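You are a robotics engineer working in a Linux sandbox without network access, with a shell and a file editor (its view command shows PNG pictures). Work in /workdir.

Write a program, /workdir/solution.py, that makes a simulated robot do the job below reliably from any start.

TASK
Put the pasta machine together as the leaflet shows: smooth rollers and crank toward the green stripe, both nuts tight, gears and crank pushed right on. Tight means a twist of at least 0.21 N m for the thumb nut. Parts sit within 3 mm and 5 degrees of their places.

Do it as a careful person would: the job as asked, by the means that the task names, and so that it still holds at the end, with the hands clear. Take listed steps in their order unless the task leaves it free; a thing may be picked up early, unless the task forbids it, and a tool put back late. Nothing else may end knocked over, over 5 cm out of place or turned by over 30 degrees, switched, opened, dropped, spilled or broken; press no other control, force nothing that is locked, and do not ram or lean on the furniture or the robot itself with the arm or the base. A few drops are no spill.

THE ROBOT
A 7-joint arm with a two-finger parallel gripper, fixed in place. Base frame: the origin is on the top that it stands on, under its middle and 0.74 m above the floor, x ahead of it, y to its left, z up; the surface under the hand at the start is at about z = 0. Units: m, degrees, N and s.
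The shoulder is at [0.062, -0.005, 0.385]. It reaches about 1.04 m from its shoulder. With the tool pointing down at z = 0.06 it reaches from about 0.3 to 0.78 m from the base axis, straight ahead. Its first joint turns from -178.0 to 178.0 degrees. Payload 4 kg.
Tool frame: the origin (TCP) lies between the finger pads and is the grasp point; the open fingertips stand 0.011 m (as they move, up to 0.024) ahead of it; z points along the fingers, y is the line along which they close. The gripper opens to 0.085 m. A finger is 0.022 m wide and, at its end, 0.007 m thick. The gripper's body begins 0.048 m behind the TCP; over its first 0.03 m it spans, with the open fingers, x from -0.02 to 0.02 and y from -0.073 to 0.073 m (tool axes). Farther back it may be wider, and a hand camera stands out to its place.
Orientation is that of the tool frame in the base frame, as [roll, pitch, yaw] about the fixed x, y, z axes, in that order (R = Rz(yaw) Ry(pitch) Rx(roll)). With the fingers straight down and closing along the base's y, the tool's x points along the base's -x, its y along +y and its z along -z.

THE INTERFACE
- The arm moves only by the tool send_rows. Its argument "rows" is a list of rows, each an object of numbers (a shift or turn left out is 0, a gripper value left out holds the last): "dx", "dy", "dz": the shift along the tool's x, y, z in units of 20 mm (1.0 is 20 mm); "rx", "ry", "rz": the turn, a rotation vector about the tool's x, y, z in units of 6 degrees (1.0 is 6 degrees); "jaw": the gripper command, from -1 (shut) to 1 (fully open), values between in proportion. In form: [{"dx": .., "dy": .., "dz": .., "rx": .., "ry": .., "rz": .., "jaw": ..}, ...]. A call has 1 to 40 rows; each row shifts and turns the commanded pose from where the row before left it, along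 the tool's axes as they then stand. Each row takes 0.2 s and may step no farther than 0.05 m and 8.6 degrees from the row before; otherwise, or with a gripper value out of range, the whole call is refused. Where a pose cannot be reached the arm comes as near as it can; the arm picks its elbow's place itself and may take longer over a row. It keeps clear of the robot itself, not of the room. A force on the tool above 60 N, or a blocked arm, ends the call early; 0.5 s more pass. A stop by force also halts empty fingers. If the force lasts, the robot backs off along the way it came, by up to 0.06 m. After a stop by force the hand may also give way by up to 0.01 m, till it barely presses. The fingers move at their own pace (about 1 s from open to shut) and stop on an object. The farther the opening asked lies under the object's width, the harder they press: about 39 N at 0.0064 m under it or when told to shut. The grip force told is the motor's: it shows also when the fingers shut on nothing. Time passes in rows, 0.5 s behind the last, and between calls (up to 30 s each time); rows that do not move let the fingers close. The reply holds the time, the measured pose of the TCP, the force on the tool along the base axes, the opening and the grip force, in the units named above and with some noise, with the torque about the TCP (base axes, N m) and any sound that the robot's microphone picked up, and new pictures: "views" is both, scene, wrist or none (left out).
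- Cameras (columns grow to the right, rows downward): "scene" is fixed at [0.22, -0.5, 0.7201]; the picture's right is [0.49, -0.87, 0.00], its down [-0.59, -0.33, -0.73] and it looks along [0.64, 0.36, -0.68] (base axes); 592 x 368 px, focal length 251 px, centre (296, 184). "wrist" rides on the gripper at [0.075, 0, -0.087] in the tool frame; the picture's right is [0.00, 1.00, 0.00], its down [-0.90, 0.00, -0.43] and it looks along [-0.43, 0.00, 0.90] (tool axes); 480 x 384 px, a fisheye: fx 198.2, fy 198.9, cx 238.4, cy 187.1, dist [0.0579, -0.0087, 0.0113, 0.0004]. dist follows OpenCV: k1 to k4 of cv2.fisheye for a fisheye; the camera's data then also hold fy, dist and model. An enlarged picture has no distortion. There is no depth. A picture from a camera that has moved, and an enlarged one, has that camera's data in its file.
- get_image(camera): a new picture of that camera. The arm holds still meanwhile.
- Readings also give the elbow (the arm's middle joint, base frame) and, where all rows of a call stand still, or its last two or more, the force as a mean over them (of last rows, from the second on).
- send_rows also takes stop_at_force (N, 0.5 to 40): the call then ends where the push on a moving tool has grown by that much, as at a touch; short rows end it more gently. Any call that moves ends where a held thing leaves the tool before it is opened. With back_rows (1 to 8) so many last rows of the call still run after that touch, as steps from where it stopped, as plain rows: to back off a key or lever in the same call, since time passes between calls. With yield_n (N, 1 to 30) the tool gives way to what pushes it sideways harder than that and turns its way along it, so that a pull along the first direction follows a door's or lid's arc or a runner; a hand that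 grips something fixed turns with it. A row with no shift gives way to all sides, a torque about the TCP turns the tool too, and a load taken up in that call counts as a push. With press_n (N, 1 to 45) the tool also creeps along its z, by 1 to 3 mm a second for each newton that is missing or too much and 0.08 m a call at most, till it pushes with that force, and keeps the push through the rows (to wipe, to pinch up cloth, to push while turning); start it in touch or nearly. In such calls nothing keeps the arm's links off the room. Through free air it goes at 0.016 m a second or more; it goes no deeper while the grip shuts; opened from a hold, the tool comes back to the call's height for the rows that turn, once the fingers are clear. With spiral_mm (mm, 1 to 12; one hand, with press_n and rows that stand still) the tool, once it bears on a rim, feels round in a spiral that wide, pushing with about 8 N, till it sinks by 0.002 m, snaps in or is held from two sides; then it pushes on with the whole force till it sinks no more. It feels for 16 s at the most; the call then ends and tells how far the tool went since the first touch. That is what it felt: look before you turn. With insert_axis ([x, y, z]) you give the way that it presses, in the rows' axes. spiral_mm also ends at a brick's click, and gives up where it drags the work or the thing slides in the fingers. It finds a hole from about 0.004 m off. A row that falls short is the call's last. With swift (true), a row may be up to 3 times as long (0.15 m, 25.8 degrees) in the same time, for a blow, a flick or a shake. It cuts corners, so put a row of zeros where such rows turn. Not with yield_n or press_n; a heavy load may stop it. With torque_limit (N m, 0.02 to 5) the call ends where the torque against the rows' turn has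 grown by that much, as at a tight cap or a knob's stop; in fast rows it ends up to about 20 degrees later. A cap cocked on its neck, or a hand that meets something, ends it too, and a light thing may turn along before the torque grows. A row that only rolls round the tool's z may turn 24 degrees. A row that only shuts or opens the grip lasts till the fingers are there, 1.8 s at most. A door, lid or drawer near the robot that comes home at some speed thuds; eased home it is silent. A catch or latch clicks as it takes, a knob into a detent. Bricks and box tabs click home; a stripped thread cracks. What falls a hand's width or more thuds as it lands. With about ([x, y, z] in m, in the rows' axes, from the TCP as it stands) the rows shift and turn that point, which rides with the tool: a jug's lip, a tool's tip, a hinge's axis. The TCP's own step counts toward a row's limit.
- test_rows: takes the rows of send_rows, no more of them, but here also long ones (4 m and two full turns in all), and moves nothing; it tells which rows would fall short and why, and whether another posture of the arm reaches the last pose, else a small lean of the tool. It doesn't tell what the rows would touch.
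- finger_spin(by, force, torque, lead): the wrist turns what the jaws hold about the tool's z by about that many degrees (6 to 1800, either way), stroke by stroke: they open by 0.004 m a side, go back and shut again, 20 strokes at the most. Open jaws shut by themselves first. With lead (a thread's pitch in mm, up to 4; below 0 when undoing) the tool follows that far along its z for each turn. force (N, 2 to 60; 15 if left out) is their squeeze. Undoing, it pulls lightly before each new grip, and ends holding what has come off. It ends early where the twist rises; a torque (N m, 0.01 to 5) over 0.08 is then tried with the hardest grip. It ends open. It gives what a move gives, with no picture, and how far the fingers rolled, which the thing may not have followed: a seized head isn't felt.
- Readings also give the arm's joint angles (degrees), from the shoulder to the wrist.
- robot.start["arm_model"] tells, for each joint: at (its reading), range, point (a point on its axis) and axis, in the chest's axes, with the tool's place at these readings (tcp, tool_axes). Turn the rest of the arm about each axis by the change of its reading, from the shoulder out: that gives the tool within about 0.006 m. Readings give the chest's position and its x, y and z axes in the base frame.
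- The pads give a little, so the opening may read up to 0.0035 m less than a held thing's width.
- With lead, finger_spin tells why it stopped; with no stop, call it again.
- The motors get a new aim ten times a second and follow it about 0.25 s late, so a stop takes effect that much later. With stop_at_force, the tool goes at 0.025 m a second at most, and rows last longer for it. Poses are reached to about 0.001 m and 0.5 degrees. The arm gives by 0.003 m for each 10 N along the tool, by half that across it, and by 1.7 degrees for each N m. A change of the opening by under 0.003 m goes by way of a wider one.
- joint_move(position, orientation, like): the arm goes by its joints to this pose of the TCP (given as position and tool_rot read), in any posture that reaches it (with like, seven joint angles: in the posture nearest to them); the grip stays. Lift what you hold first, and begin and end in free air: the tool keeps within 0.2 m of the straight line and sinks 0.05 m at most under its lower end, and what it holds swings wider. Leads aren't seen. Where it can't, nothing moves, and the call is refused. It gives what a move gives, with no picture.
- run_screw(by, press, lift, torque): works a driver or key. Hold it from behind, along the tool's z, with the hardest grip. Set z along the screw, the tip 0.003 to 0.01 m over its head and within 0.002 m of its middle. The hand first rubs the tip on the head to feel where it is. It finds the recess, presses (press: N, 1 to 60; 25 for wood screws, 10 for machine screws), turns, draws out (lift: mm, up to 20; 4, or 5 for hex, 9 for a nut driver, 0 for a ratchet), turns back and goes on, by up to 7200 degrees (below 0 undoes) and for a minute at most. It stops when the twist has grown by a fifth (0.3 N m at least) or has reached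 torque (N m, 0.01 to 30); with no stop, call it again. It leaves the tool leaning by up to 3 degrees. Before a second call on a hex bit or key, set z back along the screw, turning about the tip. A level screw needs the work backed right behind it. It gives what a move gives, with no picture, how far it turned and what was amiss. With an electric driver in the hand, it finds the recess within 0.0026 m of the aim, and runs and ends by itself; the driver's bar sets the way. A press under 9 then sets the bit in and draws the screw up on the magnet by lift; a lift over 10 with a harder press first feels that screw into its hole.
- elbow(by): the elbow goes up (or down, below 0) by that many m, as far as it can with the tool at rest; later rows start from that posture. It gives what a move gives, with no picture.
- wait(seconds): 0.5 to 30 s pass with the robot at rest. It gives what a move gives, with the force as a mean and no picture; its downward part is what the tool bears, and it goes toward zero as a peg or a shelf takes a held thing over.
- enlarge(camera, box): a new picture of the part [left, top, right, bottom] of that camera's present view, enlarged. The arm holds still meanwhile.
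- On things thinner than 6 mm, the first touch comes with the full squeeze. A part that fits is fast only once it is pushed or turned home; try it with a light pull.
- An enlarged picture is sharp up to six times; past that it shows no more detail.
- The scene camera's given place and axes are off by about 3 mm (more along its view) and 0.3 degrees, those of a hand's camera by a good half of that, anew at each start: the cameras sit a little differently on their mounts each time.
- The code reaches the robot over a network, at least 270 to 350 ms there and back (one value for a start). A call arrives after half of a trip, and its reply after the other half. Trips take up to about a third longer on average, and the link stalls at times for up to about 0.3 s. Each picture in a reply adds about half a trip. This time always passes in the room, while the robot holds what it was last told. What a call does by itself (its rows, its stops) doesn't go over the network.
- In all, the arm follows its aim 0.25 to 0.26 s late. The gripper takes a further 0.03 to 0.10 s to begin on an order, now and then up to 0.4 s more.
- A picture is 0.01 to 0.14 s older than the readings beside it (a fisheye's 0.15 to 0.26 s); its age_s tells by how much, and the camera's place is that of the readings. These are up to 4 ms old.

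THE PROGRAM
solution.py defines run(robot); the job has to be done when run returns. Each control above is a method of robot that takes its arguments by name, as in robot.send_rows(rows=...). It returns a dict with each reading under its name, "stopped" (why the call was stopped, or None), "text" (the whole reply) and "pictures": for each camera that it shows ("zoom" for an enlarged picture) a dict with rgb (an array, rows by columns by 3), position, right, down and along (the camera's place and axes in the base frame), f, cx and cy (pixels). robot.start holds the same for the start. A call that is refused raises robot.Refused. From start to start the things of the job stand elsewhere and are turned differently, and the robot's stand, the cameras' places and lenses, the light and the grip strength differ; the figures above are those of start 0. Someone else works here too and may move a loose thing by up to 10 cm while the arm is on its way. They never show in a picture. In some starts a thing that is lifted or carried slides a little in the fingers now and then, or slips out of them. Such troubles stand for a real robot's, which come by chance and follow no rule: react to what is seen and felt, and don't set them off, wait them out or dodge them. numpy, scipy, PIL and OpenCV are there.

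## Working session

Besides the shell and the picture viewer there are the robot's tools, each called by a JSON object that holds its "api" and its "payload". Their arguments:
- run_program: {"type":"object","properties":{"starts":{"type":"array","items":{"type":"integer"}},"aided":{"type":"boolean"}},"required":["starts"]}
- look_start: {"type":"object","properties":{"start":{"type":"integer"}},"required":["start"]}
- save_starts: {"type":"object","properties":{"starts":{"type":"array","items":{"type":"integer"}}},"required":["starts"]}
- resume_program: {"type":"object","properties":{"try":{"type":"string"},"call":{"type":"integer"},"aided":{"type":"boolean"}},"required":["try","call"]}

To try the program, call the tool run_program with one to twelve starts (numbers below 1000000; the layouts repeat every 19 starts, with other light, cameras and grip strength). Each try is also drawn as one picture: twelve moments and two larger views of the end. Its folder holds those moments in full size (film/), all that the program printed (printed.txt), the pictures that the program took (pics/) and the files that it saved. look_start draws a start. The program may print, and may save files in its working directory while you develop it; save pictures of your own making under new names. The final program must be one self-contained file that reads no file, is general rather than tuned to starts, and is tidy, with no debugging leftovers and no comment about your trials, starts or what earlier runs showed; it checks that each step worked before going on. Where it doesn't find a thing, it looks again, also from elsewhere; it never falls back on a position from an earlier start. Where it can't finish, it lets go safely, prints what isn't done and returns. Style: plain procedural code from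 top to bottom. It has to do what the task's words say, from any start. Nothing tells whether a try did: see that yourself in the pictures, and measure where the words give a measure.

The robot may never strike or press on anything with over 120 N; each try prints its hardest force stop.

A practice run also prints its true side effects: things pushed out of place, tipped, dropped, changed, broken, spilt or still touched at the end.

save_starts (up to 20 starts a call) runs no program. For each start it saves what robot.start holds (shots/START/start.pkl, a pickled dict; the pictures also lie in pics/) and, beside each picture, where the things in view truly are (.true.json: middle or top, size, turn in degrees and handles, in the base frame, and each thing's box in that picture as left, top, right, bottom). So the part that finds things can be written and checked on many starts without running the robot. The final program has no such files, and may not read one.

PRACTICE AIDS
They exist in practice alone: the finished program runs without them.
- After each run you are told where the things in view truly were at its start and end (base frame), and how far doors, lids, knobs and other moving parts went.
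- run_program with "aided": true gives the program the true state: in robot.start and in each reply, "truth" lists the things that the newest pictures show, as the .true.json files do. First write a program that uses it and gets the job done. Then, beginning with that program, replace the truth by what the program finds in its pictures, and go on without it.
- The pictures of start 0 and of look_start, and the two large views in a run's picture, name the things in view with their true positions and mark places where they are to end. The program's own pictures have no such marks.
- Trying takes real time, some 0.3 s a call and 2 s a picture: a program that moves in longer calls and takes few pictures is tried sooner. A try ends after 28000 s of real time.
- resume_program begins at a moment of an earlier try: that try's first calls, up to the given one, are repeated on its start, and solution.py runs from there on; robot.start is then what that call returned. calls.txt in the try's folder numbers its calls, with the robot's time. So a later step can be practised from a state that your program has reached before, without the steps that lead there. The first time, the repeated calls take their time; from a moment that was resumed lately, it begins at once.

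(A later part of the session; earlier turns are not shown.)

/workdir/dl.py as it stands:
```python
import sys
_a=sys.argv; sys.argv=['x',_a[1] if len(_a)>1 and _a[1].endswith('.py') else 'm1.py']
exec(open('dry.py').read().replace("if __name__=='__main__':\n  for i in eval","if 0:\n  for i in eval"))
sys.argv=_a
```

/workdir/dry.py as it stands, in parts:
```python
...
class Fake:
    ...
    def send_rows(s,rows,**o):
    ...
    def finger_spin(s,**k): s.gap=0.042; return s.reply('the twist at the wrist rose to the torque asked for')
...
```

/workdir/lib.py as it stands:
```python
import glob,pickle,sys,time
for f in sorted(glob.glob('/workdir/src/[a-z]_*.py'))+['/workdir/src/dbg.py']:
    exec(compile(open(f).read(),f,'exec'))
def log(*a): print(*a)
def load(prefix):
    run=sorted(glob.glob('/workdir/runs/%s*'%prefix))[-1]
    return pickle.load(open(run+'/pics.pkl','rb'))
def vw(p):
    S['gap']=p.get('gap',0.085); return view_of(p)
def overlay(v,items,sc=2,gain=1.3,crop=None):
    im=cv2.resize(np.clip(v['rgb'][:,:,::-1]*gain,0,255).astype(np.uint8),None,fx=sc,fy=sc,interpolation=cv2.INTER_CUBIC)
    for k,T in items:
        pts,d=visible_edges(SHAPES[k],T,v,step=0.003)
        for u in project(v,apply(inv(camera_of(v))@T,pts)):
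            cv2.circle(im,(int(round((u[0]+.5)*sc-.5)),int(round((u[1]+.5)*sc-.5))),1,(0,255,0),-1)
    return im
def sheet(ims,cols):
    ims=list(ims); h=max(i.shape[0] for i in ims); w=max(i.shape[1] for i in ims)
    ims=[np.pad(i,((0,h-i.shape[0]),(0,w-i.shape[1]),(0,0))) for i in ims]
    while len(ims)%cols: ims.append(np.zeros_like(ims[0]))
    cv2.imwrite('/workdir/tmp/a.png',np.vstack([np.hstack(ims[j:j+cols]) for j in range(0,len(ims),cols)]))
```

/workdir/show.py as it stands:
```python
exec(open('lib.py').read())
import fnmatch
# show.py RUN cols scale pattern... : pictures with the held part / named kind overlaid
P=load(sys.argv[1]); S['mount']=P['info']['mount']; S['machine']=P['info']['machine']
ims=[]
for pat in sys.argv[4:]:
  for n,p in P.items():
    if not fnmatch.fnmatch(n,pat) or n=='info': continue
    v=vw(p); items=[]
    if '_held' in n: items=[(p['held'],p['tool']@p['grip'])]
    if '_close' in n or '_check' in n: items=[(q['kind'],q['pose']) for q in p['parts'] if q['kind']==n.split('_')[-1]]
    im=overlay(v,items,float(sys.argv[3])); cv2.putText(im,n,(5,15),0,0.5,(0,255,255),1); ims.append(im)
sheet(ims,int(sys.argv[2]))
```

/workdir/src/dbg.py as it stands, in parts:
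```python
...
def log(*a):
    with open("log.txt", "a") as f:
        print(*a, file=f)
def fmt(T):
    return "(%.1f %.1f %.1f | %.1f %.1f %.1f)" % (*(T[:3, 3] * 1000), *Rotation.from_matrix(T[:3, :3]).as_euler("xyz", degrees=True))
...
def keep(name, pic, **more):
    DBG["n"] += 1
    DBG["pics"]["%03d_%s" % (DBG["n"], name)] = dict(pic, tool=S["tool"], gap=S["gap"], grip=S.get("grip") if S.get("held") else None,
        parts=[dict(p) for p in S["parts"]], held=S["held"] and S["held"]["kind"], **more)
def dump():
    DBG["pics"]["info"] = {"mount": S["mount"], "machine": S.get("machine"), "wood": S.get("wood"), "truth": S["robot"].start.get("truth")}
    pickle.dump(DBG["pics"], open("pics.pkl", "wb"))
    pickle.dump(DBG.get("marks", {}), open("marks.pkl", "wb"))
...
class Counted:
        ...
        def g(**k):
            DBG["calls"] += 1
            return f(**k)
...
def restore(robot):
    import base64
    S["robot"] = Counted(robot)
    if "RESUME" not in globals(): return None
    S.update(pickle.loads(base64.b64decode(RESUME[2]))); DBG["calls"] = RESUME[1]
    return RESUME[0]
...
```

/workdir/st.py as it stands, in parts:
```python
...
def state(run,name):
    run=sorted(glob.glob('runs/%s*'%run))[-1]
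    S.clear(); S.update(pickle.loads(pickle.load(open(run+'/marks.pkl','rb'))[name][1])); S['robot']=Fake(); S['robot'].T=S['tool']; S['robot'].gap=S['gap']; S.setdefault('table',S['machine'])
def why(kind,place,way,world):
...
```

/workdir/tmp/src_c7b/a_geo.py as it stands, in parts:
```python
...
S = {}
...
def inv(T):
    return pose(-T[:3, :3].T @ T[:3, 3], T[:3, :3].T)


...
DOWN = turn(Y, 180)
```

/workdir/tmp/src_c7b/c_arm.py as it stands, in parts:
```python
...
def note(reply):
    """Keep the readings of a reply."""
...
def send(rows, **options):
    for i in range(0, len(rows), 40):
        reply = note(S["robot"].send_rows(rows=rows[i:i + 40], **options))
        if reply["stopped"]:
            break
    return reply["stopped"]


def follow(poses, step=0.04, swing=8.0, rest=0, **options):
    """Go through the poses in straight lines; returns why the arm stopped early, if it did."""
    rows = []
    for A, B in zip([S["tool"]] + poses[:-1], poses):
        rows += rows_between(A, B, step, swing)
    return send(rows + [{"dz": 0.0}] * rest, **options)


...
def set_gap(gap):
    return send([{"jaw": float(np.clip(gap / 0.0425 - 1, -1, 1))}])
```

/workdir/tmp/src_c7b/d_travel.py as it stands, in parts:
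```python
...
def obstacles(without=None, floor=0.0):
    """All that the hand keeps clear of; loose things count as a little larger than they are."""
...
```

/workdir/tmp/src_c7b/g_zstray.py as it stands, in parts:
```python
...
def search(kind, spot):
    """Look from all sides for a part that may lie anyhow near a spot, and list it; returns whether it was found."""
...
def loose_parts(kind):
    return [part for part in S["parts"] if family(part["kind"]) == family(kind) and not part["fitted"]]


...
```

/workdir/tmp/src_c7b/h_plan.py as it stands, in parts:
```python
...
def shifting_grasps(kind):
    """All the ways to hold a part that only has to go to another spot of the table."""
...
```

```bash
cd /workdir && sed -n '/MARK bar1/,$p' runs/023_start31/log.txt | cut -c1-250 | head -24; echo ======; sed -n '/MARK tie/,$p' runs/023_start35/log.txt | grep -v '^    #' | cut -c1-200 | head -20;  echo ======; sed -n '/MARK nut2/,$p' runs/023_start30/log.txt | cut -c1-250 | head -32
```

```text
== MARK bar1 call 259 real 804
    #260 t549 (-11.2 89.8 168.1 | 44.4 7.3 -173.2) F [-0.3 -0.3  0.3] M [-0.01 -0.01  0.  ] g30.5/0 q 89 58 59 128 152 -5 -155 short: row 1
    #261 t555 (-149.3 106.5 288.0 | 0.8 1.8 62.9) F [ 0.5 -0.1 -0.8] M [ 0.01  0.03 -0.01] g30.5/0 q 58 81 133 122 125 -118 -175 short: row 24 (row 24: joint 6, 7 at its end (1 is at the shoulder); short by 0.008 m and 3.0 degrees)
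    #262 t556 (-149.4 106.5 288.0 | 0.8 1.7 62.9) F [ 0.4 -0.1  0. ] M [-0.    0.01  0.  ] g30.5/0 q 58 81 133 122 125 -118 -175 short: row 1
    #263 t557 (-149.4 106.5 288.0 | 0.8 1.2 62.9) F [-0.6 -0.6 -0.1] M [-0.03 -0.01 -0.03] g30.5/0 q 58 80 133 122 125 -118 -175 short: row 1 (row 1: joint 6, 7 at its end (1 is at the shoulder); short by 0.003 m and 1.0 degrees)
    #264 t558 (-149.4 106.5 288.0 | 0.8 1.3 62.9) F [ 0.4 -0.1  0.8] M [ 0.    0.   -0.02] g30.5/0 q 58 80 133 122 125 -118 -175 short: row 1
    #265 t559 (-150.4 107.3 289.1 | 0.2 1.3 62.4) F [-0.3 -1.  -0.4] M [ 0.01 -0.03  0.  ] g30.5/0 q 58 80 133 122 125 -117 -175 short: row 1 (row 1: joint 6, 7 at its end (1 is at the shoulder); short by 0.003 m and 1.0 degrees)
MISHAP Trouble('the hand did not get there') None
    #267 t560 (-150.5 107.3 289.0 | 0.3 1.3 62.4) F [0.3 0.8 0.2] M [-0.01  0.01 -0.05] g30.5/0 q 58 80 133 122 125 -117 -175 short: row 1
    #268 t562 (-150.5 107.3 289.0 | 0.3 1.3 62.4) F [-0.2  0.4  0.3] M [ 0.01 -0.03  0.02] g30.5/0 q 58 80 133 122 125 -117 -175 short: row 1 (row 1: joint 6, 7 at its end (1 is at the shoulder); short by 0.027 m and 6.0 degrees)
    #269 t563 (-150.4 107.3 289.0 | 0.3 1.3 62.4) F [ 0.1  0.3 -0.4] M [ 0.03  0.   -0.02] g30.5/0 q 58 80 133 122 125 -117 -175 short: row 1
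    #270 t564 (-150.1 105.8 289.1 | 0.2 0.8 61.9) F [-0.6  0.7  0. ] M [0.03 0.01 0.01] g30.5/0 q 57 80 133 122 125 -118 -175 short: row 1 (row 1: joint 6, 7 at its end (1 is at the shoulder); short by 0.028 m and 6.0 degrees)
    #271 t565 (-150.1 105.8 289.0 | 0.2 0.8 61.9) F [-0.6  0.2  0.1] M [0.01 0.   0.01] g30.5/0 q 57 80 133 122 125 -118 -175 short: row 1
    #272 t566 (-150.1 105.8 289.0 | 0.2 0.8 61.9) F [ 0.7 -1.1 -0.5] M [-0.01  0.01 -0.04] g30.5/0 q 57 80 133 122 125 -118 -175 short: row 1 (row 1: joint 6, 7 at its end (1 is at the shoulder); short by 0.027 m and 6.0 degrees)
MISHAP Trouble('the hand did not get there') None
    #274 t567 (-150.1 105.8 289.0 | 0.2 0.8 61.9) F [ 0.1 -0.4  0.7] M [-0.01 -0.    0.01] g30.5/0 q 57 80 133 122 125 -118 -175 short: row 1
    #275 t568 (-149.8 104.2 288.1 | 0.3 0.8 61.9) F [ 0.6 -0.7 -1.1] M [-0.02  0.01 -0.02] g30.5/0 q 57 80 133 122 125 -118 -175 short: row 1 (row 1: joint 6, 7 at its end (1 is at the shoulder); short by 0.028 m and 6.0 degrees)
    #276 t570 (-149.8 104.2 288.1 | 0.2 0.8 61.9) F [0.3 0.  0.5] M [-0.    0.01 -0.01] g30.5/0 q 57 80 133 122 125 -118 -175 short: row 1
    #277 t571 (-150.5 103.2 287.9 | -0.3 0.8 61.9) F [0.2 0.2 0.8] M [ 0.01  0.01 -0.01] g30.5/0 q 57 80 133 122 125 -117 -175 short: row 1 (row 1: joint 6, 7 at its end (1 is at the shoulder); short by 0.027 m and 6.0 degrees)
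    #278 t572 (-150.5 103.3 287.9 | -0.3 0.9 61.9) F [ 1.1  0.  -1. ] M [ 0.02  0.01 -0.02] g30.5/0 q 57 80 133 122 125 -117 -175 short: row 1
    #279 t573 (-150.4 103.4 288.0 | -0.3 0.8 61.5) F [ 0.  -0.8 -0.2] M [-0.01 -0.01  0.  ] g30.5/0 q 57 80 133 122 125 -117 -176 short: row 1 (row 1: joint 6, 7 at its end (1 is at the shoulder); short by 0.027 m and 6.0 degrees)
TROUBLE Traceback (most recent call last):
  File "solution.py", line 2417, in run
    step()
======
== MARK tie call 226 real 792
   still tie 0.80
plan tie (-18.4 136.8 0.0 | 0.0 0.0 -0.6) None
stage tie None
   still nut 0.82
stage nut ('(-2.6 0.0 27.2 | 0.0 -10.0 0.0)', '(220.0 -140.0 0.0 | 0.0 0.0 0.0)')
  close nut (-1.1 -0.6 0.0 | 0.0 0.0 0.0) 0.75
  held nut (-0.1 -0.0 0.0 | 0.0 0.0 0.0) 0.73 (-0.4 -0.0 0.5 | -0.0 0.1 0.0) 0.75
   still tie 0.81
plan tie (-18.5 135.8 0.0 | 0.0 0.0 -0.6) None
stage tie None
MISHAP Trouble('it could not be taken') None
cal (540.3 -95.6 0.0 | 0.0 0.0 135.0) 0.9543429844097996 [-1.1281  1.395   2.4783] [0.0823 0.0497 0.0015]
   still tie 0.81
plan tie (-19.0 136.4 0.0 | 0.0 0.0 -0.6) None
stage tie None
MISHAP Trouble('it could not be taken') None
cal (540.3 -95.5 0.0 | 0.0 0.0 135.1) 0.9665551839464883 [-1.0585  1.3022  2.5047] [ 0.0961  0.0159 -0.0071]
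   still tie 0.82
plan tie (-19.2 136.4 0.0 | 0.0 0.0 -0.7) None
======
== MARK nut2 call 388 real 1694
    #389 t1131 (-77.9 0.5 222.9 | -0.7 0.8 -16.2) F [ 0.  -0.8 -0.5] M [ 0.02 -0.01  0.  ] g42.0/0 q 16 29 15 106 -9 47 -149 short: row 1
    #390 t1138 (217.9 -2.4 294.6 | 0.1 0.0 90.0) F [ 0.  -0.6  0.8] M [-0.03  0.01 -0.03] g42.0/0 q 20 62 -8 25 7 94 -68
   still gear 0.84
   still nut 0.79
plan nut (219.5 -78.7 0.0 | 0.0 0.0 0.0) ('(-0.0 -0.0 27.0 | 0.0 -0.0 36.0)', '(80.0 0.0 153.0 | 0.0 0.0 0.0)')
    #392 t1140 (217.9 -2.4 294.8 | 0.1 0.0 90.0) F [-0.2  0.1  0.8] M [ 0.   -0.01  0.01] g36.0/0 q 20 62 -8 25 7 94 -68
    #393 t1143 (221.3 -77.5 87.4 | -0.2 -0.1 36.0) F [-0.1 -0.5  0.4] M [ 0.06  0.   -0.03] g36.0/0 q 16 79 0 24 0 77 -115
  close nut (0.4 0.3 0.0 | 0.0 0.0 0.0) 0.69
    #395 t1147 (219.7 -78.5 25.7 | -0.2 -0.1 36.1) F [ 0.4 -0.4  0.1] M [-0.04  0.01 -0.01] g36.0/0 q 16 84 0 24 0 72 -114
    #396 t1148 (219.7 -78.5 25.9 | 0.2 0.3 36.1) F [-1.2  1.1  0.7] M [0.06 0.03 0.04] g27.5/22 q 16 85 0 22 0 74 -115
    #397 t1150 (218.7 -79.2 51.0 | 0.1 0.3 36.1) F [ 0.4 -0.3 -1.3] M [-0.04 -0.01  0.01] g27.5/22 q 16 82 0 23 0 75 -114
    #398 t1154 (78.0 -1.4 208.1 | 0.1 -0.3 36.1) F [-0.3  1.  -2. ] M [0.01 0.01 0.01] g27.5/22 q 13 44 -4 78 3 57 -116
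  held nut (-0.1 -0.0 -0.2 | -0.0 -0.0 0.0) 0.64 (-0.1 -0.0 -0.3 | -0.0 -1.3 0.0) 0.67
    #400 t1156 (80.4 -0.3 200.4 | 0.1 -0.3 36.1) F [-0.5  0.6 -0.7] M [-0.01 -0.01 -0.01] g27.5/22 q 13 45 -4 78 3 57 -116
    #401 t1158 (81.1 -0.1 194.9 | 0.1 -0.3 36.1) F [0.3 0.3 0.1] M [ 0.04 -0.01  0.02] g27.5/22 q 14 46 -4 79 3 56 -116 stopped in row 7: FORCE
  in 16.2
  held nut (-0.0 0.0 -0.1 | 0.0 -0.0 0.0) 0.66 (0.4 -0.0 -0.8 | -0.0 -0.5 0.0) 0.71
    #403 t1162 (80.0 0.6 186.2 | -0.0 -0.3 36.1) F [-0.4  0.6  0.4] M [-0.02 -0.01  0.02] g27.5/22 q 14 46 -3 80 2 54 -116 the tool went since the first touch: [-0.0012, -0.0002, -0.0085] stopped in row 10: it sank and bears again, or is held from tw
    #404 t1164 (80.0 0.6 186.2 | 0.1 -0.3 36.1) F [ 0.4 -0.4 -0.7] M [0.   0.   0.02] g27.5/22 q 14 46 -3 79 2 55 -116 stopped in row 4: FORCE
  in 7.5
  seat nut (0.2 0.8 7.5 | 0.2 -0.1 0.1)
    #405 t1224 (80.4 1.2 183.5 | 0.0 -0.7 -44.3) F [ 0.4  0.1 -0.3] M [-0.01 -0.01  0.01] g41.4/0 q 38 51 41 82 -36 60 -169 fingers rolled: 800.0 strokes: 5
  nut over 4.8 
    #406 t1297 (81.1 0.8 182.3 | -0.2 -0.9 -44.6) F [ 0.8  1.3 -0.2] M [ 0.    0.   -0.03] g41.4/0 q 39 52 44 82 -38 61 -168 fingers rolled: 900.0 strokes: 6
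  nut over 3.6 
    #407 t1359 (80.8 0.8 181.2 | -0.5 -0.6 -44.6) F [-1.3 -0.3 -0.4] M [-0.01  0.04  0.  ] g42.0/0 q 40 52 45 81 -39 62 -168 fingers rolled: 720.0 strokes: 5
  nut over 2.5 
    #408 t1420 (80.0 0.9 181.1 | -0.3 0.4 21.3) F [0.1 0.3 0. ] M [-0.01  0.01  0.  ] g42.0/0 q 32 49 29 80 -25 58 -111 fingers rolled: 474.0 strokes: 5
  nut over 2.4 
    #409 t1484 (80.8 0.8 182.0 | -0.7 0.1 -38.4) F [ 0.2 -0.4 -0.1] M [0.   0.   0.01] g42.0/0 q 39 52 44 80 -37 62 -163 fingers rolled: 601.0 strokes: 6
  nut over 3.3 
```

```bash
cd /workdir && sed -n '/MARK nut2/,$p' runs/023_start30/log.txt | cut -c1-250 | sed -n 33,75p | grep -v "^    #.*g8[45]\.[0-9]/0 q[-0-9 ]*$"; echo =====; sed -n '/MARK roller4/,/MARK bar1/p' runs/023_start31/log.txt | cut -c1-220 | tail -26
```

```text
    #410 t1558 (79.7 0.9 182.7 | -0.4 0.5 -38.7) F [ 0.2 -0.9 -0.9] M [-0.03 -0.    0.01] g42.0/0 q 38 52 43 80 -37 63 -163 fingers rolled: 721.0 strokes: 6
  nut over 4.0 
    #411 t1560 (79.9 0.9 223.3 | -0.4 0.5 -38.7) F [0.1 0.6 0.2] M [ 0.    0.   -0.05] g42.0/0 q 39 49 45 78 -35 68 -165
DOUBT
MISHAP Trouble('no clear way for the hand') None
TROUBLE Traceback (most recent call last):
  File "solution.py", line 2417, in run
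    step()
    ~~~~^^
  File "solution.py", line 2282, in build_step
    raise mishap or Trouble("it would not go right into its place")
  File "solution.py", line 2269, in build_step
    recover(mishap)
    ~~~~~~~^^^^^^^^
  File "solution.py", line 2396, in recover
    _recover(mishap)
    ~~~~~~~~^^^^^^^^
  File "solution.py", line 2259, in recover
    locate_machine()
    ~~~~~~~~~~~~~~^^
  File "solution.py", line 927, in locate_machine
    if "machine" in S and calibrate():
                          ~~~~~~~~~^^
  File "solution.py", line 909, in calibrate
    travel(flat(*T[:2, 3], azimuth + swing - 180, 0.24) @ DOWN @ shift(x=-0.03))
    ~~~~~~^^^^^^^^^^^^^^^^^^^^^^^^^^^^^^^^^^^^^^^^^^^^^^^^^^^^^^^^^^^^^^^^^^^^^^
  File "solution.py", line 530, in travel
    raise Trouble("no clear way for the hand")
<run_path>.Trouble: no clear way for the hand

=====
    #239 t512 (240.9 -188.4 31.0 | 9.2 9.8 -177.4) F [ 0.6 -0.6  0.4] M [-0.01  0.01  0.  ] g32.1/0 q 14 87 32 19 148 -64 -138
    #240 t513 (241.3 -188.1 31.5 | 9.2 9.8 -177.4) F [ 0.4 -0.1  0.6] M [-0.01  0.01 -0.01] g23.9/24 q 14 87 32 19 148 -64 -138
    #241 t514 (241.3 -187.7 55.5 | 9.2 9.8 -177.4) F [ 0.1 -0.4 -2.8] M [-0.03 -0.01  0.  ] g23.9/24 q 15 84 32 20 148 -65 -137
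    #242 t516 (241.8 -187.9 55.8 | 9.2 9.8 -177.4) F [ 0.3 -0.3 -3.3] M [-0.    0.01  0.  ] g23.9/24 q 12 84 16 20 164 -64 -141 short: row 1
    #243 t522 (-5.5 59.8 169.9 | 44.4 7.1 -173.3) F [-0.1  1.2 -2.5] M [ 0.05  0.04 -0.02] g23.9/24 q 84 58 59 127 132 -4 -131
  held grooved (0.1 -0.0 0.1 | 0.0 0.0 -0.0) 0.78 (0.2 0.0 1.4 | -0.0 -0.7 -0.0) 0.88
    #245 t524 (-2.4 60.2 162.4 | 44.3 7.1 -172.8) F [-0.4  0.4 -1.9] M [0.02 0.01 0.01] g23.9/24 q 83 58 57 126 131 -2 -130
    #246 t525 (-3.2 61.1 163.1 | 44.3 7.1 -172.7) F [ 0.6  0.2 -2. ] M [ 0.06 -0.04 -0.03] g23.9/24 q 83 58 57 127 131 -2 -130
    #247 t526 (-3.9 60.0 162.5 | 44.6 7.5 -173.2) F [-0.2 -0.6 -2.3] M [0.06 0.   0.04] g23.9/24 q 83 58 57 127 131 -2 -131
    #248 t530 (-3.7 59.7 146.6 | 44.6 7.5 -173.2) F [-0.3 -0.1 -2.1] M [ 0.04  0.01 -0.01] g23.9/24 q 81 60 54 126 129 1 -131 stopped in row 13: FORCE
  in 8.9
  held grooved (-0.5 0.0 0.1 | 0.0 -0.0 -0.0) 0.70 (-0.5 -0.0 4.2 | -0.0 0.1 0.0) 0.82
  SLID
    #250 t532 (-3.7 58.9 173.6 | 44.9 7.2 -173.2) F [-0.1 -0.4 -1.8] M [ 0.04  0.01 -0.03] g23.9/24 q 85 58 60 126 130 -4 -129
    #251 t534 (-3.8 58.8 173.4 | 44.8 7.2 -173.2) F [-0.4 -0.6 -2.7] M [ 0.01 -0.01 -0.01] g23.9/24 q 84 58 59 126 141 -4 -140 short: row 1
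    #252 t536 (-3.7 62.9 173.8 | 44.4 6.8 -173.2) F [ 0.5 -0.8 -2. ] M [0.04 0.02 0.01] g23.9/24 q 85 58 60 126 141 -5 -140
  held grooved (-0.0 -0.0 0.1 | 0.0 -0.0 -0.0) 0.68 (-0.2 -0.0 5.5 | -0.0 1.9 0.0) 0.74
    #254 t538 (-4.0 64.3 165.4 | 44.6 7.2 -172.7) F [-0.7 -0.4 -2. ] M [ 0.06  0.03 -0.01] g23.9/24 q 84 58 57 127 140 -2 -140
    #255 t539 (-3.6 63.3 165.4 | 44.6 7.2 -173.2) F [ 0.1  0.1 -2.4] M [ 0.04  0.03 -0.03] g23.9/24 q 84 58 58 126 140 -3 -140
    #256 t543 (-4.1 61.2 140.0 | 44.7 7.2 -173.2) F [-0.1 -2.3 -1.3] M [-0.08  0.06  0.05] g23.9/24 q 81 61 53 126 138 1 -140
  in -0.5
  seat grooved (-0.3 -1.6 -1.7 | -0.2 -0.0 -0.2)
    #257 t545 (-3.3 62.5 139.4 | 44.4 7.4 -173.2) F [ 0.1  1.3 -0.2] M [ 0.01 -0.01 -0.02] g31.1/1 q 81 60 53 126 138 1 -140
    #258 t546 (-11.4 90.3 168.3 | 44.4 7.3 -173.2) F [ 0.7 -0.7  0. ] M [ 0.01 -0.01  0.01] g30.5/0 q 90 59 60 128 143 -6 -146
  check grooved (0.0 -1.1 -1.1 | 0.0 0.0 0.0) 0.80 machine (-0.3 0.1 0.0 | 0.0 0.0 -0.1) 0.78
== MARK bar1 call 259 real 804
```

```bash
cd /workdir && python3 - <<'E'
import glob,re
for run in sorted(glob.glob('runs/023*')):
    L=open(run+'/log.txt').read().split('\n'); out=[]
    for i,l in enumerate(L):
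        if l.startswith('  seat nut'): out.append('| %s:'%l.split()[4])
        if l.startswith('  nut over'):
            m=re.search(r'rolled: (\S+) strokes: (\d+)',L[i-1]); g=re.search(r' g(\S+)/',L[i-1])
            out.append('%s/%s/%s%s'%(m[1][:-2],m[2],l.split()[2],'T' if 'rose to' in l else ('?'+l[14:60] if len(l)>20 else '')))
    print(run[-2:],' '.join(out))
E
grep -h "nut over" runs/023_start37/log.txt | tail -2; grep -h "rolled" runs/023_start37/log.txt | tail -1
```

```text
22 | 7.8: 790/5/5.4 720/5/2.8 667/6/0.7T | 7.7: 900/6/5.0 900/6/2.6 387/5/2.1T
23 | 7.8: 980/6/4.6 710/5/2.5 475/5/1.4T | 7.8: 900/6/5.6 720/5/3.2 542/6/1.3T
24 | 8.0: 810/6/4.7 900/6/2.1 625/9/1.3T | 7.8: 800/5/4.8 900/6/2.4 626/8/1.2T
25 | 8.3: 880/6/6.6 900/6/5.4 412/6/4.4T 21/2/4.4T 446/6/4.3T 240/4/5.0T 1/2/0.4T | 7.8: 890/6/5.5 900/6/3.3 372/5/2.3T
27 | 7.9: 920/6/4.8 900/6/3.5 361/5/3.2T | 8.1: 890/6/4.5 900/6/3.5 373/5/1.7T
28 | 8.1: 900/6/5.8 900/6/3.6 676/8/3.2 797/7/3.1 232/4/3.4T | 9.3: 890/6/6.3 900/6/3.0 720/5/2.1 608/6/1.6 651/7/2.4 243/5/2.2T
30 | 8.3: 810/6/6.3 900/6/3.4 620/6/1.6 403/5/2.8T | 7.5: 800/5/4.8 900/6/3.6 720/5/2.5 474/5/2.4 601/6/3.3 721/6/4.0
31 
34 | 6.9: 890/6/5.3 900/6/3.7 373/5/2.2T | 7.4: 900/6/5.2 720/5/3.6 552/6/2.3T
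35 
36 | 8.1: 980/6/5.3 890/6/2.7 295/5/2.2T | 7.5: 830/6/5.3 900/6/2.8 600/8/0.5T
37 | 7.6: 810/6/4.7 900/6/1.8 464/5/0.8T | 7.7: 1010/6/5.4 900/6/3.2 244/4/3.4T
  nut over 3.2 
  nut over 3.4 the twist at the wrist rose to the torque asked for
    #290 t1010 (80.5 -0.7 185.0 | -0.1 -0.2 115.1) F [-0.9 -0.4 -0.5] M [0.03 0.03 0.  ] g41.2/0 q 18 46 5 79 -4 55 -32 fingers rolled: 244.0 strokes: 4 stopped: the twist at the wrist rose to the torque asked for
```

```bash
cd /workdir && python3 - <<'E'
import pickle,re
p=pickle.load(open('runs/023_start30/pics.pkl','rb'))
for k,v in p.items():
    if k!='info' and v.get('truth'): print(k,[(t['centre'],t['tilt']) for t in v['truth'] if 'nut' in t['name']])
import glob
for run in sorted(glob.glob('runs/023*')):
    L=open(run+'/log.txt').read().split('\n'); prev=None; lo=99; 
    for i,l in enumerate(L):
        m=re.search(r' q (-?\d+) (-?\d+) (-?\d+) (-?\d+) (-?\d+) (-?\d+) (-?\d+)',l)
        if m:
            q=[int(x) for x in m.groups()]
            if prev and (q[5]<0)!=(prev[5]<0): print(run[-2:],'flip',pl[4:130],'\n       ',l[4:130])
            prev=q; pl=l; lo=min(lo,q[5])
    print(run[-2:],'min j6',lo)
E
python3 show.py 023_start35 3 1.0 '*_again' >/dev/null; python3 - <<'E'
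exec(open('st.py').read())
for mark in ('frame1','chute','roller1','bar1','tie'):
    state('023_start35',mark)
    part=loose_parts('tie')[0]; world=obstacles(part)
    print(mark,[fmt(inv(S['machine'])@p['pose']) for p in S['parts'] if p['kind'] in('tie','leaflet')])
    print(Counter(why('tie',part['pose'],w,world) for w in shifting_grasps('tie')).most_common(8))
    print([ (w['cost'],fmt(w['pose']@DOWN)) for w in shifting_grasps('tie') if why('tie',part['pose'],w,world)=='ok'][:3])
E
```

```text
092_mishap [([0.458, -0.041, 0.007], 0)]
108_mishap [([0.487, -0.187, 0.007], 0)]
127_mishap [([0.484, 0.039, 0.16], 0)]
128_trouble [([0.484, 0.039, 0.16], 0)]
22 min j6 14
23 min j6 13
24 min j6 7
25 min j6 5
27 flip #488 t1509 (399.8 37.2 53.3 | -0.1 -19.8 100.1) F [ 0.5  0.1 -0.1] M [ 0.01 -0.06 -0.01] g19.6/37 q 45 50 -2 127 10 24 -2 
        #489 t1514 (185.1 21.8 133.7 | -0.0 -20.0 180.0) F [ 1.2  0.1 -0.1] M [ 0.03  0.03 -0.03] g19.6/36 q 44 37 34 139 76 -2 41
27 flip #499 t1535 (156.4 -48.9 62.7 | 0.0 -19.7 -179.5) F [-0.4 -0.3 -0.3] M [0.03 0.   0.01] g26.4/0 q 39 51 26 125 71 -2 41 
        #500 t1537 (170.0 -48.4 102.8 | 0.3 -20.2 -179.6) F [-0.2  0.1  0.2] M [0.04 0.04 0.  ] g26.4/0 q 32 42 13 127 68 11 46
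27 min j6 -16
28 min j6 7
30 min j6 6
31 flip #178 t383 (-6.9 20.6 184.7 | 0.2 28.2 -179.9) F [ 0.5  1.1 -1.9] M [0.01 0.01 0.01] g23.5/24 q -22 36 -30 122 -21 5 65 
        #180 t385 (-16.2 20.7 173.4 | 0.3 39.3 -179.5) F [ 0.2  0.4 -2.4] M [-0.04 -0.01  0.03] g23.5/24 q -41 50 -49 130 -13 -12 71
31 flip #247 t526 (-3.9 60.0 162.5 | 44.6 7.5 -173.2) F [-0.2 -0.6 -2.3] M [0.06 0.   0.04] g23.9/24 q 83 58 57 127 131 -2 -131 
        #248 t530 (-3.7 59.7 146.6 | 44.6 7.5 -173.2) F [-0.3 -0.1 -2.1] M [ 0.04  0.01 -0.01] g23.9/24 q 81 60 54 126 129 1 -131 stop
31 flip #248 t530 (-3.7 59.7 146.6 | 44.6 7.5 -173.2) F [-0.3 -0.1 -2.1] M [ 0.04  0.01 -0.01] g23.9/24 q 81 60 54 126 129 1 -131 stop 
        #250 t532 (-3.7 58.9 173.6 | 44.9 7.2 -173.2) F [-0.1 -0.4 -1.8] M [ 0.04  0.01 -0.03] g23.9/24 q 85 58 60 126 130 -4 -129
31 flip #255 t539 (-3.6 63.3 165.4 | 44.6 7.2 -173.2) F [ 0.1  0.1 -2.4] M [ 0.04  0.03 -0.03] g23.9/24 q 84 58 58 126 140 -3 -140 
        #256 t543 (-4.1 61.2 140.0 | 44.7 7.2 -173.2) F [-0.1 -2.3 -1.3] M [-0.08  0.06  0.05] g23.9/24 q 81 61 53 126 138 1 -140
31 flip #257 t545 (-3.3 62.5 139.4 | 44.4 7.4 -173.2) F [ 0.1  1.3 -0.2] M [ 0.01 -0.01 -0.02] g31.1/1 q 81 60 53 126 138 1 -140 
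        #258 t546 (-11.4 90.3 168.3 | 44.4 7.3 -173.2) F [ 0.7 -0.7  0. ] M [ 0.01 -0.01  0.01] g30.5/0 q 90 59 60 128 143 -6 -146
31 min j6 -118
34 min j6 12
35 min j6 6
36 min j6 8
37 flip #172 t404 (-7.8 21.8 172.8 | 0.3 -30.1 0.0) F [-0.5 -0.5 -2.5] M [ 0.02  0.01 -0.02] g23.5/39 q -26 40 -34 124 -38 1 -94 
        #174 t406 (-8.8 22.5 169.6 | -0.4 -31.2 0.1) F [-0.7  0.1 -3.1] M [-0.01  0.02  0.  ] g23.5/39 q -29 42 -38 125 -38 -3 -94
37 flip #179 t417 (-30.3 22.4 167.5 | 0.0 -31.2 0.0) F [-0.3 -0.8 -0.4] M [ 0.01  0.02 -0.01] g30.3/0 q -32 42 -38 127 -10 -3 -119 sho 
        #180 t425 (229.7 -104.6 275.1 | -5.5 10.8 119.0) F [ 0.2 -1.1 -0.2] M [ 0.01 -0.    0.  ] g30.3/0 q 4 65 -47 34 45 79 -44
37 min j6 -10
frame1 ['(-36.0 176.0 0.0 | 0.0 0.0 -4.0)', '(-18.6 135.7 0.0 | 0.0 0.0 -0.6)']
[('j5', 33), ('j7', 23), ('h6-w7@[-28 288  18]', 13), ('ok', 12), ('j6', 11), ('j57', 11), ('h5-w7@[-28 288  18]', 6), ('h8-w8@[-27 298  54]', 6)]
[(74, '(-2.4 -2.3 29.3 | -6.1 9.9 178.9)'), (74, '(-2.4 -2.3 29.3 | 6.1 -9.9 -1.1)'), (84, '(-0.0 -4.3 29.2 | 11.0 -0.0 -0.0)')]
chute ['(-36.0 176.0 0.0 | 0.0 0.0 -4.0)', '(-18.6 135.7 0.0 | 0.0 0.0 -0.6)']
[('j5', 33), ('j7', 23), ('h6-w7@[-28 288  18]', 13), ('j6', 11), ('j57', 11), ('ok', 8), ('h5-w7@[-28 288  18]', 6), ('h8-w8@[-27 298  54]', 6)]
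[(74, '(-2.4 -2.3 29.3 | -6.1 9.9 178.9)'), (74, '(-2.4 -2.3 29.3 | 6.1 -9.9 -1.1)'), (84, '(-0.0 -4.3 29.2 | 11.0 -0.0 -0.0)')]
roller1 ['(-36.0 176.0 0.0 | 0.0 0.0 -4.0)', '(-18.6 135.7 0.0 | 0.0 0.0 -0.6)']
[('j5', 33), ('j7', 23), ('h6-w7@[-28 288  18]', 13), ('j6', 11), ('j57', 11), ('ok', 8), ('h5-w7@[-28 288  18]', 6), ('h8-w8@[-27 298  54]', 6)]
[(74, '(-2.4 -2.3 29.3 | -6.1 9.9 178.9)'), (74, '(-2.4 -2.3 29.3 | 6.1 -9.9 -1.1)'), (84, '(-0.0 -4.3 29.2 | 11.0 -0.0 -0.0)')]
bar1 ['(-36.0 176.0 0.0 | 0.0 0.0 -4.0)', '(-18.6 135.7 0.0 | 0.0 0.0 -0.6)']
[('j5', 33), ('j7', 23), ('h6-w7@[-28 288  18]', 13), ('h8-w30@[  0  47 115]', 12), ('j6', 11), ('j57', 11), ('h5-w7@[-28 288  18]', 6), ('h8-w8@[-27 298  54]', 6)]
[]
tie ['(-36.0 176.0 0.0 | 0.0 0.0 -4.0)', '(-18.6 135.7 0.0 | 0.0 0.0 -0.6)']
[('j5', 33), ('j7', 23), ('h6-w7@[-28 288  18]', 13), ('h8-w30@[  0  47 115]', 12), ('j6', 11), ('j57', 11), ('h5-w7@[-28 288  18]', 6), ('h8-w8@[-27 298  54]', 6)]
[]
```

```bash
cd /workdir && cat mk.py; cat > x4.py <<'E'
def run(robot):
    S.update(parts=[], held=None, mount=np.zeros(6))
    restore(robot); note(robot.start)
    R = S["robot"]
    def nut():
        r = R.enlarge(camera="wrist", box=[190, 170, 290, 250]); keep("nut", r["pictures"]["zoom"])
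        log("   truth", [(t["centre"], t["yaw"]) for t in r.get("truth") or [] if "nut" in t["name"]])
    def own(n, step):
        start = S["tool"]
        set_gap(0)
        for i in range(n):
            send([{"rz": step / 6}, {"dz": 0.0}, {"dz": 0.0}])
        set_gap(0.036)
        follow([start])
    try:
        nut()
        r = note(R.finger_spin(by=1800, force=20, torque=0.3, lead=1.25)); log(r["text"]); nut()
        own(12, 6); nut()
        own(12, 6); nut()
        r = note(R.finger_spin(by=360, force=20, torque=0.25, lead=1.25)); log(r["text"]); nut()
        r = note(R.finger_spin(by=360, force=20, torque=0.3, lead=1.25)); log(r["text"]); nut()
        own(12, 3); nut()
        set_gap(0)
        for k in range(3):
            r = note(R.send_rows(rows=[{"rz": 0.3}] * 20, torque_limit=0.3)); log(r["text"])
        r = note(R.wait(seconds=1)); log(r["text"])
        set_gap(0.036); nut()
    finally:
        dump()
E
python3 mk.py x4.py from=023_start30:nut2
```

```text
import sys,glob,pickle,base64
# mk.py MAIN [last=NAME] [from=RUN:MARK[:AS]]
s=''.join(open(f).read() for f in sorted(glob.glob('src/[a-z]_*.py'))+['src/dbg.py']+sys.argv[1].split(','))
for a in sys.argv[2:]:
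    k,v=a.split('=')
    if k=='last': s+='\nLAST=%r\n'%v
    if k=='from':
        run,name,*rest=v.split(':'); run=sorted(glob.glob('runs/%s*'%run))[-1]
        call,blob=pickle.load(open(run+'/marks.pkl','rb'))[name]
        s+='\nRESUME=(%r,%d,%r)\n'%(rest[0] if rest else name,call,base64.b64encode(blob).decode()); print('resume try',run[5:],'call',call)
open('solution.py','w').write(s); compile(s,'solution.py','exec')
resume try 023_start30 call 388
```

{"api": "resume_program", "payload": {"try": "023_start30", "call": 406, "aided": true}}

```text
start 30: the program ran to its end; ended at 1463 s after 62 calls; force stops 0; side effects: pm nut1 is still touched; picture: runs/024_start30/film.png
truly, at the start (base frame, m): side frame middle [0.408, -0.075, 0.062], turned 46.0 degrees; bearing bar middle [0.388, 0.139, 0.011], turned -2.0 degrees; side frame middle [0.668, 0.203, 0.062], turned 48.0 degrees; bearing bar middle [0.696, 0.313, 0.011], turned -133.0 degrees; pasta chute middle [0.241, -0.088, 0.031], turned 61.0 degrees; smooth roller middle [0.496, -0.234, 0.012], turned -54.0 degrees; roller gear middle [0.618, -0.113, 0.007], turned -79.0 degrees; smooth roller middle [0.436, -0.199, 0.012], turned -44.0 degrees; roller gear middle [0.544, -0.086, 0.007], turned 7.0 degrees; grooved roller middle [0.875, 0.162, 0.012], turned -55.0 degrees; roller gear middle [0.763, 0.076, 0.007], turned 35.0 degrees; grooved roller middle [0.822, 0.196, 0.012], turned -45.0 degrees; roller gear middle [0.691, -0.038, 0.007], turned 13.0 degrees; tie bar middle [0.641, 0.014, 0.005], turned 38.0 degrees; roller crank middle [0.737, 0.392, 0.01], turned 16.0 degrees; thumb nut middle [0.459, -0.039, 0.007], turned 50.0 degrees
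truly, at the end (base frame, m): side frame middle [0.492, 0.045, 0.072], turned 37.0 degrees; bearing bar middle [0.493, 0.045, 0.132], turned -143.0 degrees; side frame middle [0.621, 0.143, 0.072], turned 37.0 degrees; bearing bar middle [0.621, 0.143, 0.132], turned -143.0 degrees; pasta chute middle [0.557, 0.094, 0.041], turned 37.0 degrees; smooth roller middle [0.569, 0.076, 0.115], turned -53.0 degrees; roller gear middle [0.618, -0.113, 0.007], turned -79.0 degrees; smooth roller middle [0.585, 0.057, 0.115], turned 127.0 degrees; roller gear middle [0.544, -0.086, 0.007], turned 7.0 degrees; grooved roller middle [0.529, 0.133, 0.115], turned 127.0 degrees; roller gear middle [0.763, 0.076, 0.007], turned 35.0 degrees; grooved roller middle [0.545, 0.112, 0.115], turned -53.0 degrees; roller gear middle [0.691, -0.038, 0.007], turned 13.0 degrees; tie bar middle [0.557, 0.093, 0.148], turned 37.0 degrees; roller crank middle [0.737, 0.392, 0.01], turned 16.0 degrees; thumb nut middle [0.493, 0.046, 0.16], turned -53.0 degrees
```

```bash
cd /workdir && cut -c1-200 runs/024_start30/log.txt | grep -v "^joint\|^elbow\|^chest\|^time_s\|^tool_rot\|^position\|^finger_gap\|^grasp" | sed 's/ q [-0-9 ]*//' | head -120
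```

```text
    #388 t1297 (81.1 0.9 182.2 | -0.2 -0.9 -44.6) F [-0.4  0.6 -0.2] M [-0.01  0.01  0.  ] g41.5/0fingers rolled: 900.0 strokes: 6
   truth [([0.484, 0.039, 0.16], -45.0)]
    #390 t1359 (80.4 0.9 180.9 | -0.5 -0.9 -44.2) F [-0.8  0.4 -0.3] M [ 0.   -0.03  0.  ] g41.9/0fingers rolled: 720.0 strokes: 5
contact_force: [-0.9, -0.3, -0.3]
mean force: [0.0, -0.15, 0.2]
wrist_torque: [0.02, -0.02, 0.0]
fingers rolled: 720.0
strokes: 5
   truth [([0.484, 0.039, 0.16], -45.0)]
    #392 t1361 (80.4 0.9 180.9 | -0.5 -0.9 -44.2) F [-0.4  0.6  0.3] M [-0.03  0.01  0.  ] g27.6/22
    #393 t1362 (80.3 1.0 180.9 | -0.4 -0.9 -49.9) F [ 0.2 -0.1 -0.3] M [ 0.06 -0.11  0.  ] g27.8/22
    #394 t1364 (80.4 0.8 181.0 | -0.2 -0.9 -56.0) F [1.  0.7 0.3] M [ 0.02 -0.04  0.11] g27.8/22
    #395 t1365 (80.1 1.3 181.0 | -0.4 -0.8 -62.1) F [-2.7  0.7  0.1] M [ 0.08 -0.01 -0.01] g27.6/22
    #396 t1367 (80.4 1.0 181.2 | -0.4 -1.0 -68.1) F [-2.4  0.8  1. ] M [ 0.05 -0.09  0.07] g27.6/22
    #397 t1368 (80.4 0.9 181.4 | -0.4 -1.2 -72.1) F [-1.8  0.8  2.8] M [0.04 0.01 0.09] g28.0/22
    #398 t1370 (80.4 0.9 181.4 | -0.4 -1.1 -72.2) F [-1.6  0.5  3.2] M [ 0.02 -0.05  0.05] g28.0/22short: row 1 (row 1: joint 7 at its end (1 is at the shoulder); short by
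    #399 t1371 (80.4 0.9 181.4 | -0.4 -1.1 -72.2) F [-1.8  0.8  3.1] M [ 0.02 -0.11  0.01] g28.0/22short: row 1 (row 1: joint 7 at its end (1 is at the shoulder); short by
    #400 t1372 (80.4 0.9 181.4 | -0.4 -1.1 -72.2) F [-1.6  0.1  1.4] M [ 0.   -0.08  0.07] g28.0/22short: row 1 (row 1: joint 7 at its end (1 is at the shoulder); short by
    #401 t1373 (80.4 0.9 181.3 | -0.4 -1.1 -72.3) F [-1.4  0.7  2.8] M [ 0.04 -0.06  0.05] g28.0/22short: row 1 (row 1: joint 7 at its end (1 is at the shoulder); short by
    #402 t1374 (80.4 0.9 181.3 | -0.4 -1.1 -72.3) F [-2.3 -0.   3. ] M [ 0.02 -0.04 -0.02] g28.0/22short: row 1 (row 1: joint 7 at its end (1 is at the shoulder); short by
    #403 t1375 (80.4 0.9 181.3 | -0.4 -1.1 -72.3) F [-0.7  0.4  3.2] M [-0.01 -0.01  0.04] g28.0/22short: row 1 (row 1: joint 7 at its end (1 is at the shoulder); short by
    #404 t1376 (80.4 0.9 181.3 | -0.4 -1.1 -72.3) F [-1.1  0.2  2.8] M [ 0.04 -0.02  0.05] g28.0/21short: row 1 (row 1: joint 7 at its end (1 is at the shoulder); short by
    #405 t1377 (80.5 1.6 180.3 | -0.4 -1.1 -72.3) F [ 0.4 -0.6 -0.2] M [-0.06 -0.03 -0.03] g36.3/0
    #406 t1379 (80.8 0.2 181.6 | 0.0 -0.9 -44.4) F [ 0.6 -1.1 -0.9] M [-0.03  0.03  0.01] g36.3/0
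   truth [([0.484, 0.039, 0.16], -45.0)]
    #408 t1380 (80.8 0.2 181.4 | -0.1 -0.9 -44.1) F [-0.9  1.3  0.7] M [-0.    0.06  0.05] g27.6/22
    #409 t1382 (80.9 0.1 181.4 | -0.1 -0.9 -50.1) F [ 0.9 -0.8  0.2] M [-0.05  0.01  0.12] g28.2/22
    #410 t1384 (80.7 0.3 181.3 | -0.3 -0.8 -56.2) F [-3.7  0.6  0.2] M [-0.01  0.1   0.07] g28.2/21
    #411 t1385 (80.8 -0.4 181.4 | -0.0 -1.2 -62.2) F [-2.3 -2.7  0. ] M [ 0.01 -0.01  0.01] g27.3/21
    #412 t1386 (80.6 -0.1 181.3 | -0.2 -0.7 -68.2) F [-3.9 -0.4  0.3] M [-0.01 -0.06  0.16] g27.3/22
    #413 t1388 (80.5 0.2 181.4 | 0.0 -1.1 -72.4) F [-3.5 -2.6 -0.6] M [-0.05  0.02  0.06] g28.1/22
    #414 t1389 (80.5 0.2 181.4 | 0.0 -1.1 -72.5) F [-3.7 -2.4  0.4] M [-0.02  0.02  0.17] g28.1/22short: row 1 (row 1: joint 7 at its end (1 is at the shoulder); short by 
    #415 t1390 (80.5 0.2 181.4 | 0.0 -1.1 -72.6) F [-3.2 -2.1  0.4] M [-0.13  0.12  0.14] g28.1/22short: row 1 (row 1: joint 7 at its end (1 is at the shoulder); short by 
    #416 t1391 (80.5 0.2 181.4 | 0.0 -1.1 -72.6) F [-2.4 -2.3  0.3] M [-0.09  0.19  0.14] g28.1/22short: row 1 (row 1: joint 7 at its end (1 is at the shoulder); short by 
    #417 t1393 (80.5 0.2 181.4 | 0.0 -1.1 -72.6) F [-3.5 -2.2  0.5] M [-0.04  0.05  0.04] g28.1/22short: row 1 (row 1: joint 7 at its end (1 is at the shoulder); short by 
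    #418 t1394 (80.4 0.3 181.4 | 0.0 -1.1 -72.6) F [-2.8 -2.4  0.3] M [-0.02  0.05  0.15] g28.1/22short: row 1 (row 1: joint 7 at its end (1 is at the shoulder); short by 
    #419 t1395 (80.4 0.3 181.4 | 0.0 -1.1 -72.6) F [-3.2 -2.1  0.6] M [-0.04 -0.05  0.06] g28.1/22short: row 1 (row 1: joint 7 at its end (1 is at the shoulder); short by 
    #420 t1396 (80.4 0.3 181.4 | 0.0 -1.1 -72.6) F [-2.7 -2.6 -0.9] M [-0.05  0.08 -0.02] g28.1/22short: row 1 (row 1: joint 7 at its end (1 is at the shoulder); short by 
    #421 t1397 (81.8 1.3 181.1 | 0.0 -1.1 -72.6) F [ 0.4 -0.1  0.2] M [-0.04 -0.01  0.02] g35.9/0
    #422 t1399 (80.6 0.4 181.6 | 0.4 -0.9 -44.5) F [-1.2  0.9  1.3] M [-0.01 -0.01  0.02] g35.9/0
   truth [([0.484, 0.039, 0.16], -45.0)]
    #424 t1417 (75.5 2.8 181.5 | 1.1 1.5 135.9) F [ 0.  -0.3 -0.1] M [0.03 0.01 0.04] g0.0/14fingers rolled: 0.0 strokes: 0 stopped: the grip shut on nothing
contact_force: [0.2, -0.2, -0.1]
mean force: [0.24, -0.07, -0.01]
wrist_torque: [0.01, 0.03, 0.04]
fingers rolled: 0.0
strokes: 0
stopped: the grip shut on nothing
   truth [([0.493, 0.046, 0.16], -53.0)]
    #426 t1420 (75.5 2.8 181.5 | 1.1 1.5 135.9) F [-0.4  0.3 -0.2] M [-0.01  0.04 -0.01] g0.0/14fingers rolled: 0.0 strokes: 0 stopped: the jaws are shut, and hold nothing
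contact_force: [-0.5, -0.1, -0.2]
mean force: [-0.01, -0.05, -0.15]
wrist_torque: [-0.03, 0.02, -0.01]
fingers rolled: 0.0
strokes: 0
stopped: the jaws are shut, and hold nothing
   truth [([0.493, 0.046, 0.16], -53.0)]
    #428 t1422 (75.6 2.7 181.6 | 1.1 1.5 135.9) F [ 0.4 -0.1 -0.2] M [-0.01  0.02 -0.01] g0.0/14
    #429 t1423 (75.6 2.8 181.5 | 1.1 1.5 133.1) F [-0.6  0.8  0.4] M [ 0.01 -0.01 -0.01] g0.0/14
    #430 t1425 (75.5 2.8 181.6 | 1.1 1.5 130.1) F [0.1 0.5 0.1] M [ 0.01  0.03 -0.03] g0.0/13
    #431 t1426 (75.3 2.8 181.3 | 0.9 1.7 126.9) F [ 0.1 -0.3 -0.4] M [0.02 0.01 0.03] g0.0/14
    #432 t1427 (75.3 2.8 181.2 | 0.9 1.7 124.1) F [0.3 0.  0.4] M [0.04 0.04 0.02] g0.0/14
    #433 t1429 (75.4 3.0 181.7 | 0.6 1.8 120.9) F [-0.9 -0.4  0.3] M [-0.01  0.01  0.02] g0.0/14
    #434 t1430 (75.1 2.3 181.8 | 0.6 1.8 117.8) F [-0.2 -0.1 -0.2] M [ 0.01 -0.01 -0.02] g0.0/13
    #435 t1432 (75.4 3.2 182.0 | 0.6 1.8 114.9) F [0.6 0.1 0.2] M [0.04 0.01 0.03] g0.0/14
    #436 t1433 (75.4 3.2 182.0 | 0.6 1.8 112.2) F [-0.3 -0.1  0.3] M [-0.02  0.01 -0.02] g0.0/14
    #437 t1435 (75.4 3.0 182.2 | 0.1 2.0 108.9) F [-0.1 -0.3 -0.6] M [-0.01  0.02 -0.01] g0.0/14
    #438 t1436 (75.4 3.0 182.1 | 0.1 2.0 106.1) F [-0.1  0.6 -0.9] M [ 0.    0.   -0.01] g0.0/14
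    #439 t1438 (75.5 2.7 182.2 | 0.1 2.0 103.0) F [ 0.4 -0.1 -0.2] M [-0.01 -0.    0.02] g0.0/14
    #440 t1439 (75.5 2.8 182.2 | 0.0 2.0 99.9) F [-0.3 -0.3  0. ] M [ 0.01 -0.01 -0.04] g0.0/14
    #441 t1441 (75.5 2.8 182.2 | 0.0 2.0 99.9) F [-0.1  0.4  0.2] M [-0.    0.03  0.04] g36.0/0
    #442 t1442 (75.0 2.3 182.0 | 0.8 1.4 136.0) F [-0.1  0.2  0.2] M [0. 0. 0.] g36.0/0
   truth [([0.493, 0.046, 0.16], -53.0)]
    #444 t1444 (75.0 2.6 181.8 | 0.9 1.4 135.9) F [ 0.1 -0.2 -0.1] M [0.01 0.01 0.  ] g0.0/17
    #445 t1449 (75.3 3.2 181.0 | 0.2 1.6 100.1) F [-0.   0.1  0.4] M [0.01 0.   0.  ] g0.0/17
contact_force: [-0.1, 0.1, 0.4]
wrist_torque: [0.01, 0.01, 0.0]
    #446 t1454 (75.2 2.8 181.4 | -1.2 1.5 63.8) F [-0.3  0.3  0. ] M [0.02 0.01 0.01] g0.0/18
contact_force: [-0.4, 0.0, 0.0]
wrist_torque: [0.01, 0.02, 0.01]
    #447 t1459 (75.8 3.2 181.4 | -1.6 0.8 28.1) F [ 0.8  0.4 -0.3] M [-0.02 -0.04  0.02] g0.0/18
contact_force: [0.3, 0.8, -0.3]
wrist_torque: [0.01, -0.04, 0.02]
    #448 t1461 (75.8 3.2 181.4 | -1.6 0.8 28.1) F [-0.4 -0.1  0.4] M [-0.02  0.02 -0.01] g0.0/18
contact_force: [-0.2, -0.4, 0.4]
mean force: [0.05, -0.04, -0.12]
wrist_torque: [-0.03, 0.0, -0.01]
    #449 t1462 (75.6 3.5 182.1 | -1.6 0.7 28.1) F [-1.1  1.2  2.8] M [-0.01  0.01  0.  ] g38.1/0
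   truth [([0.493, 0.046, 0.16], -53.0)]
```

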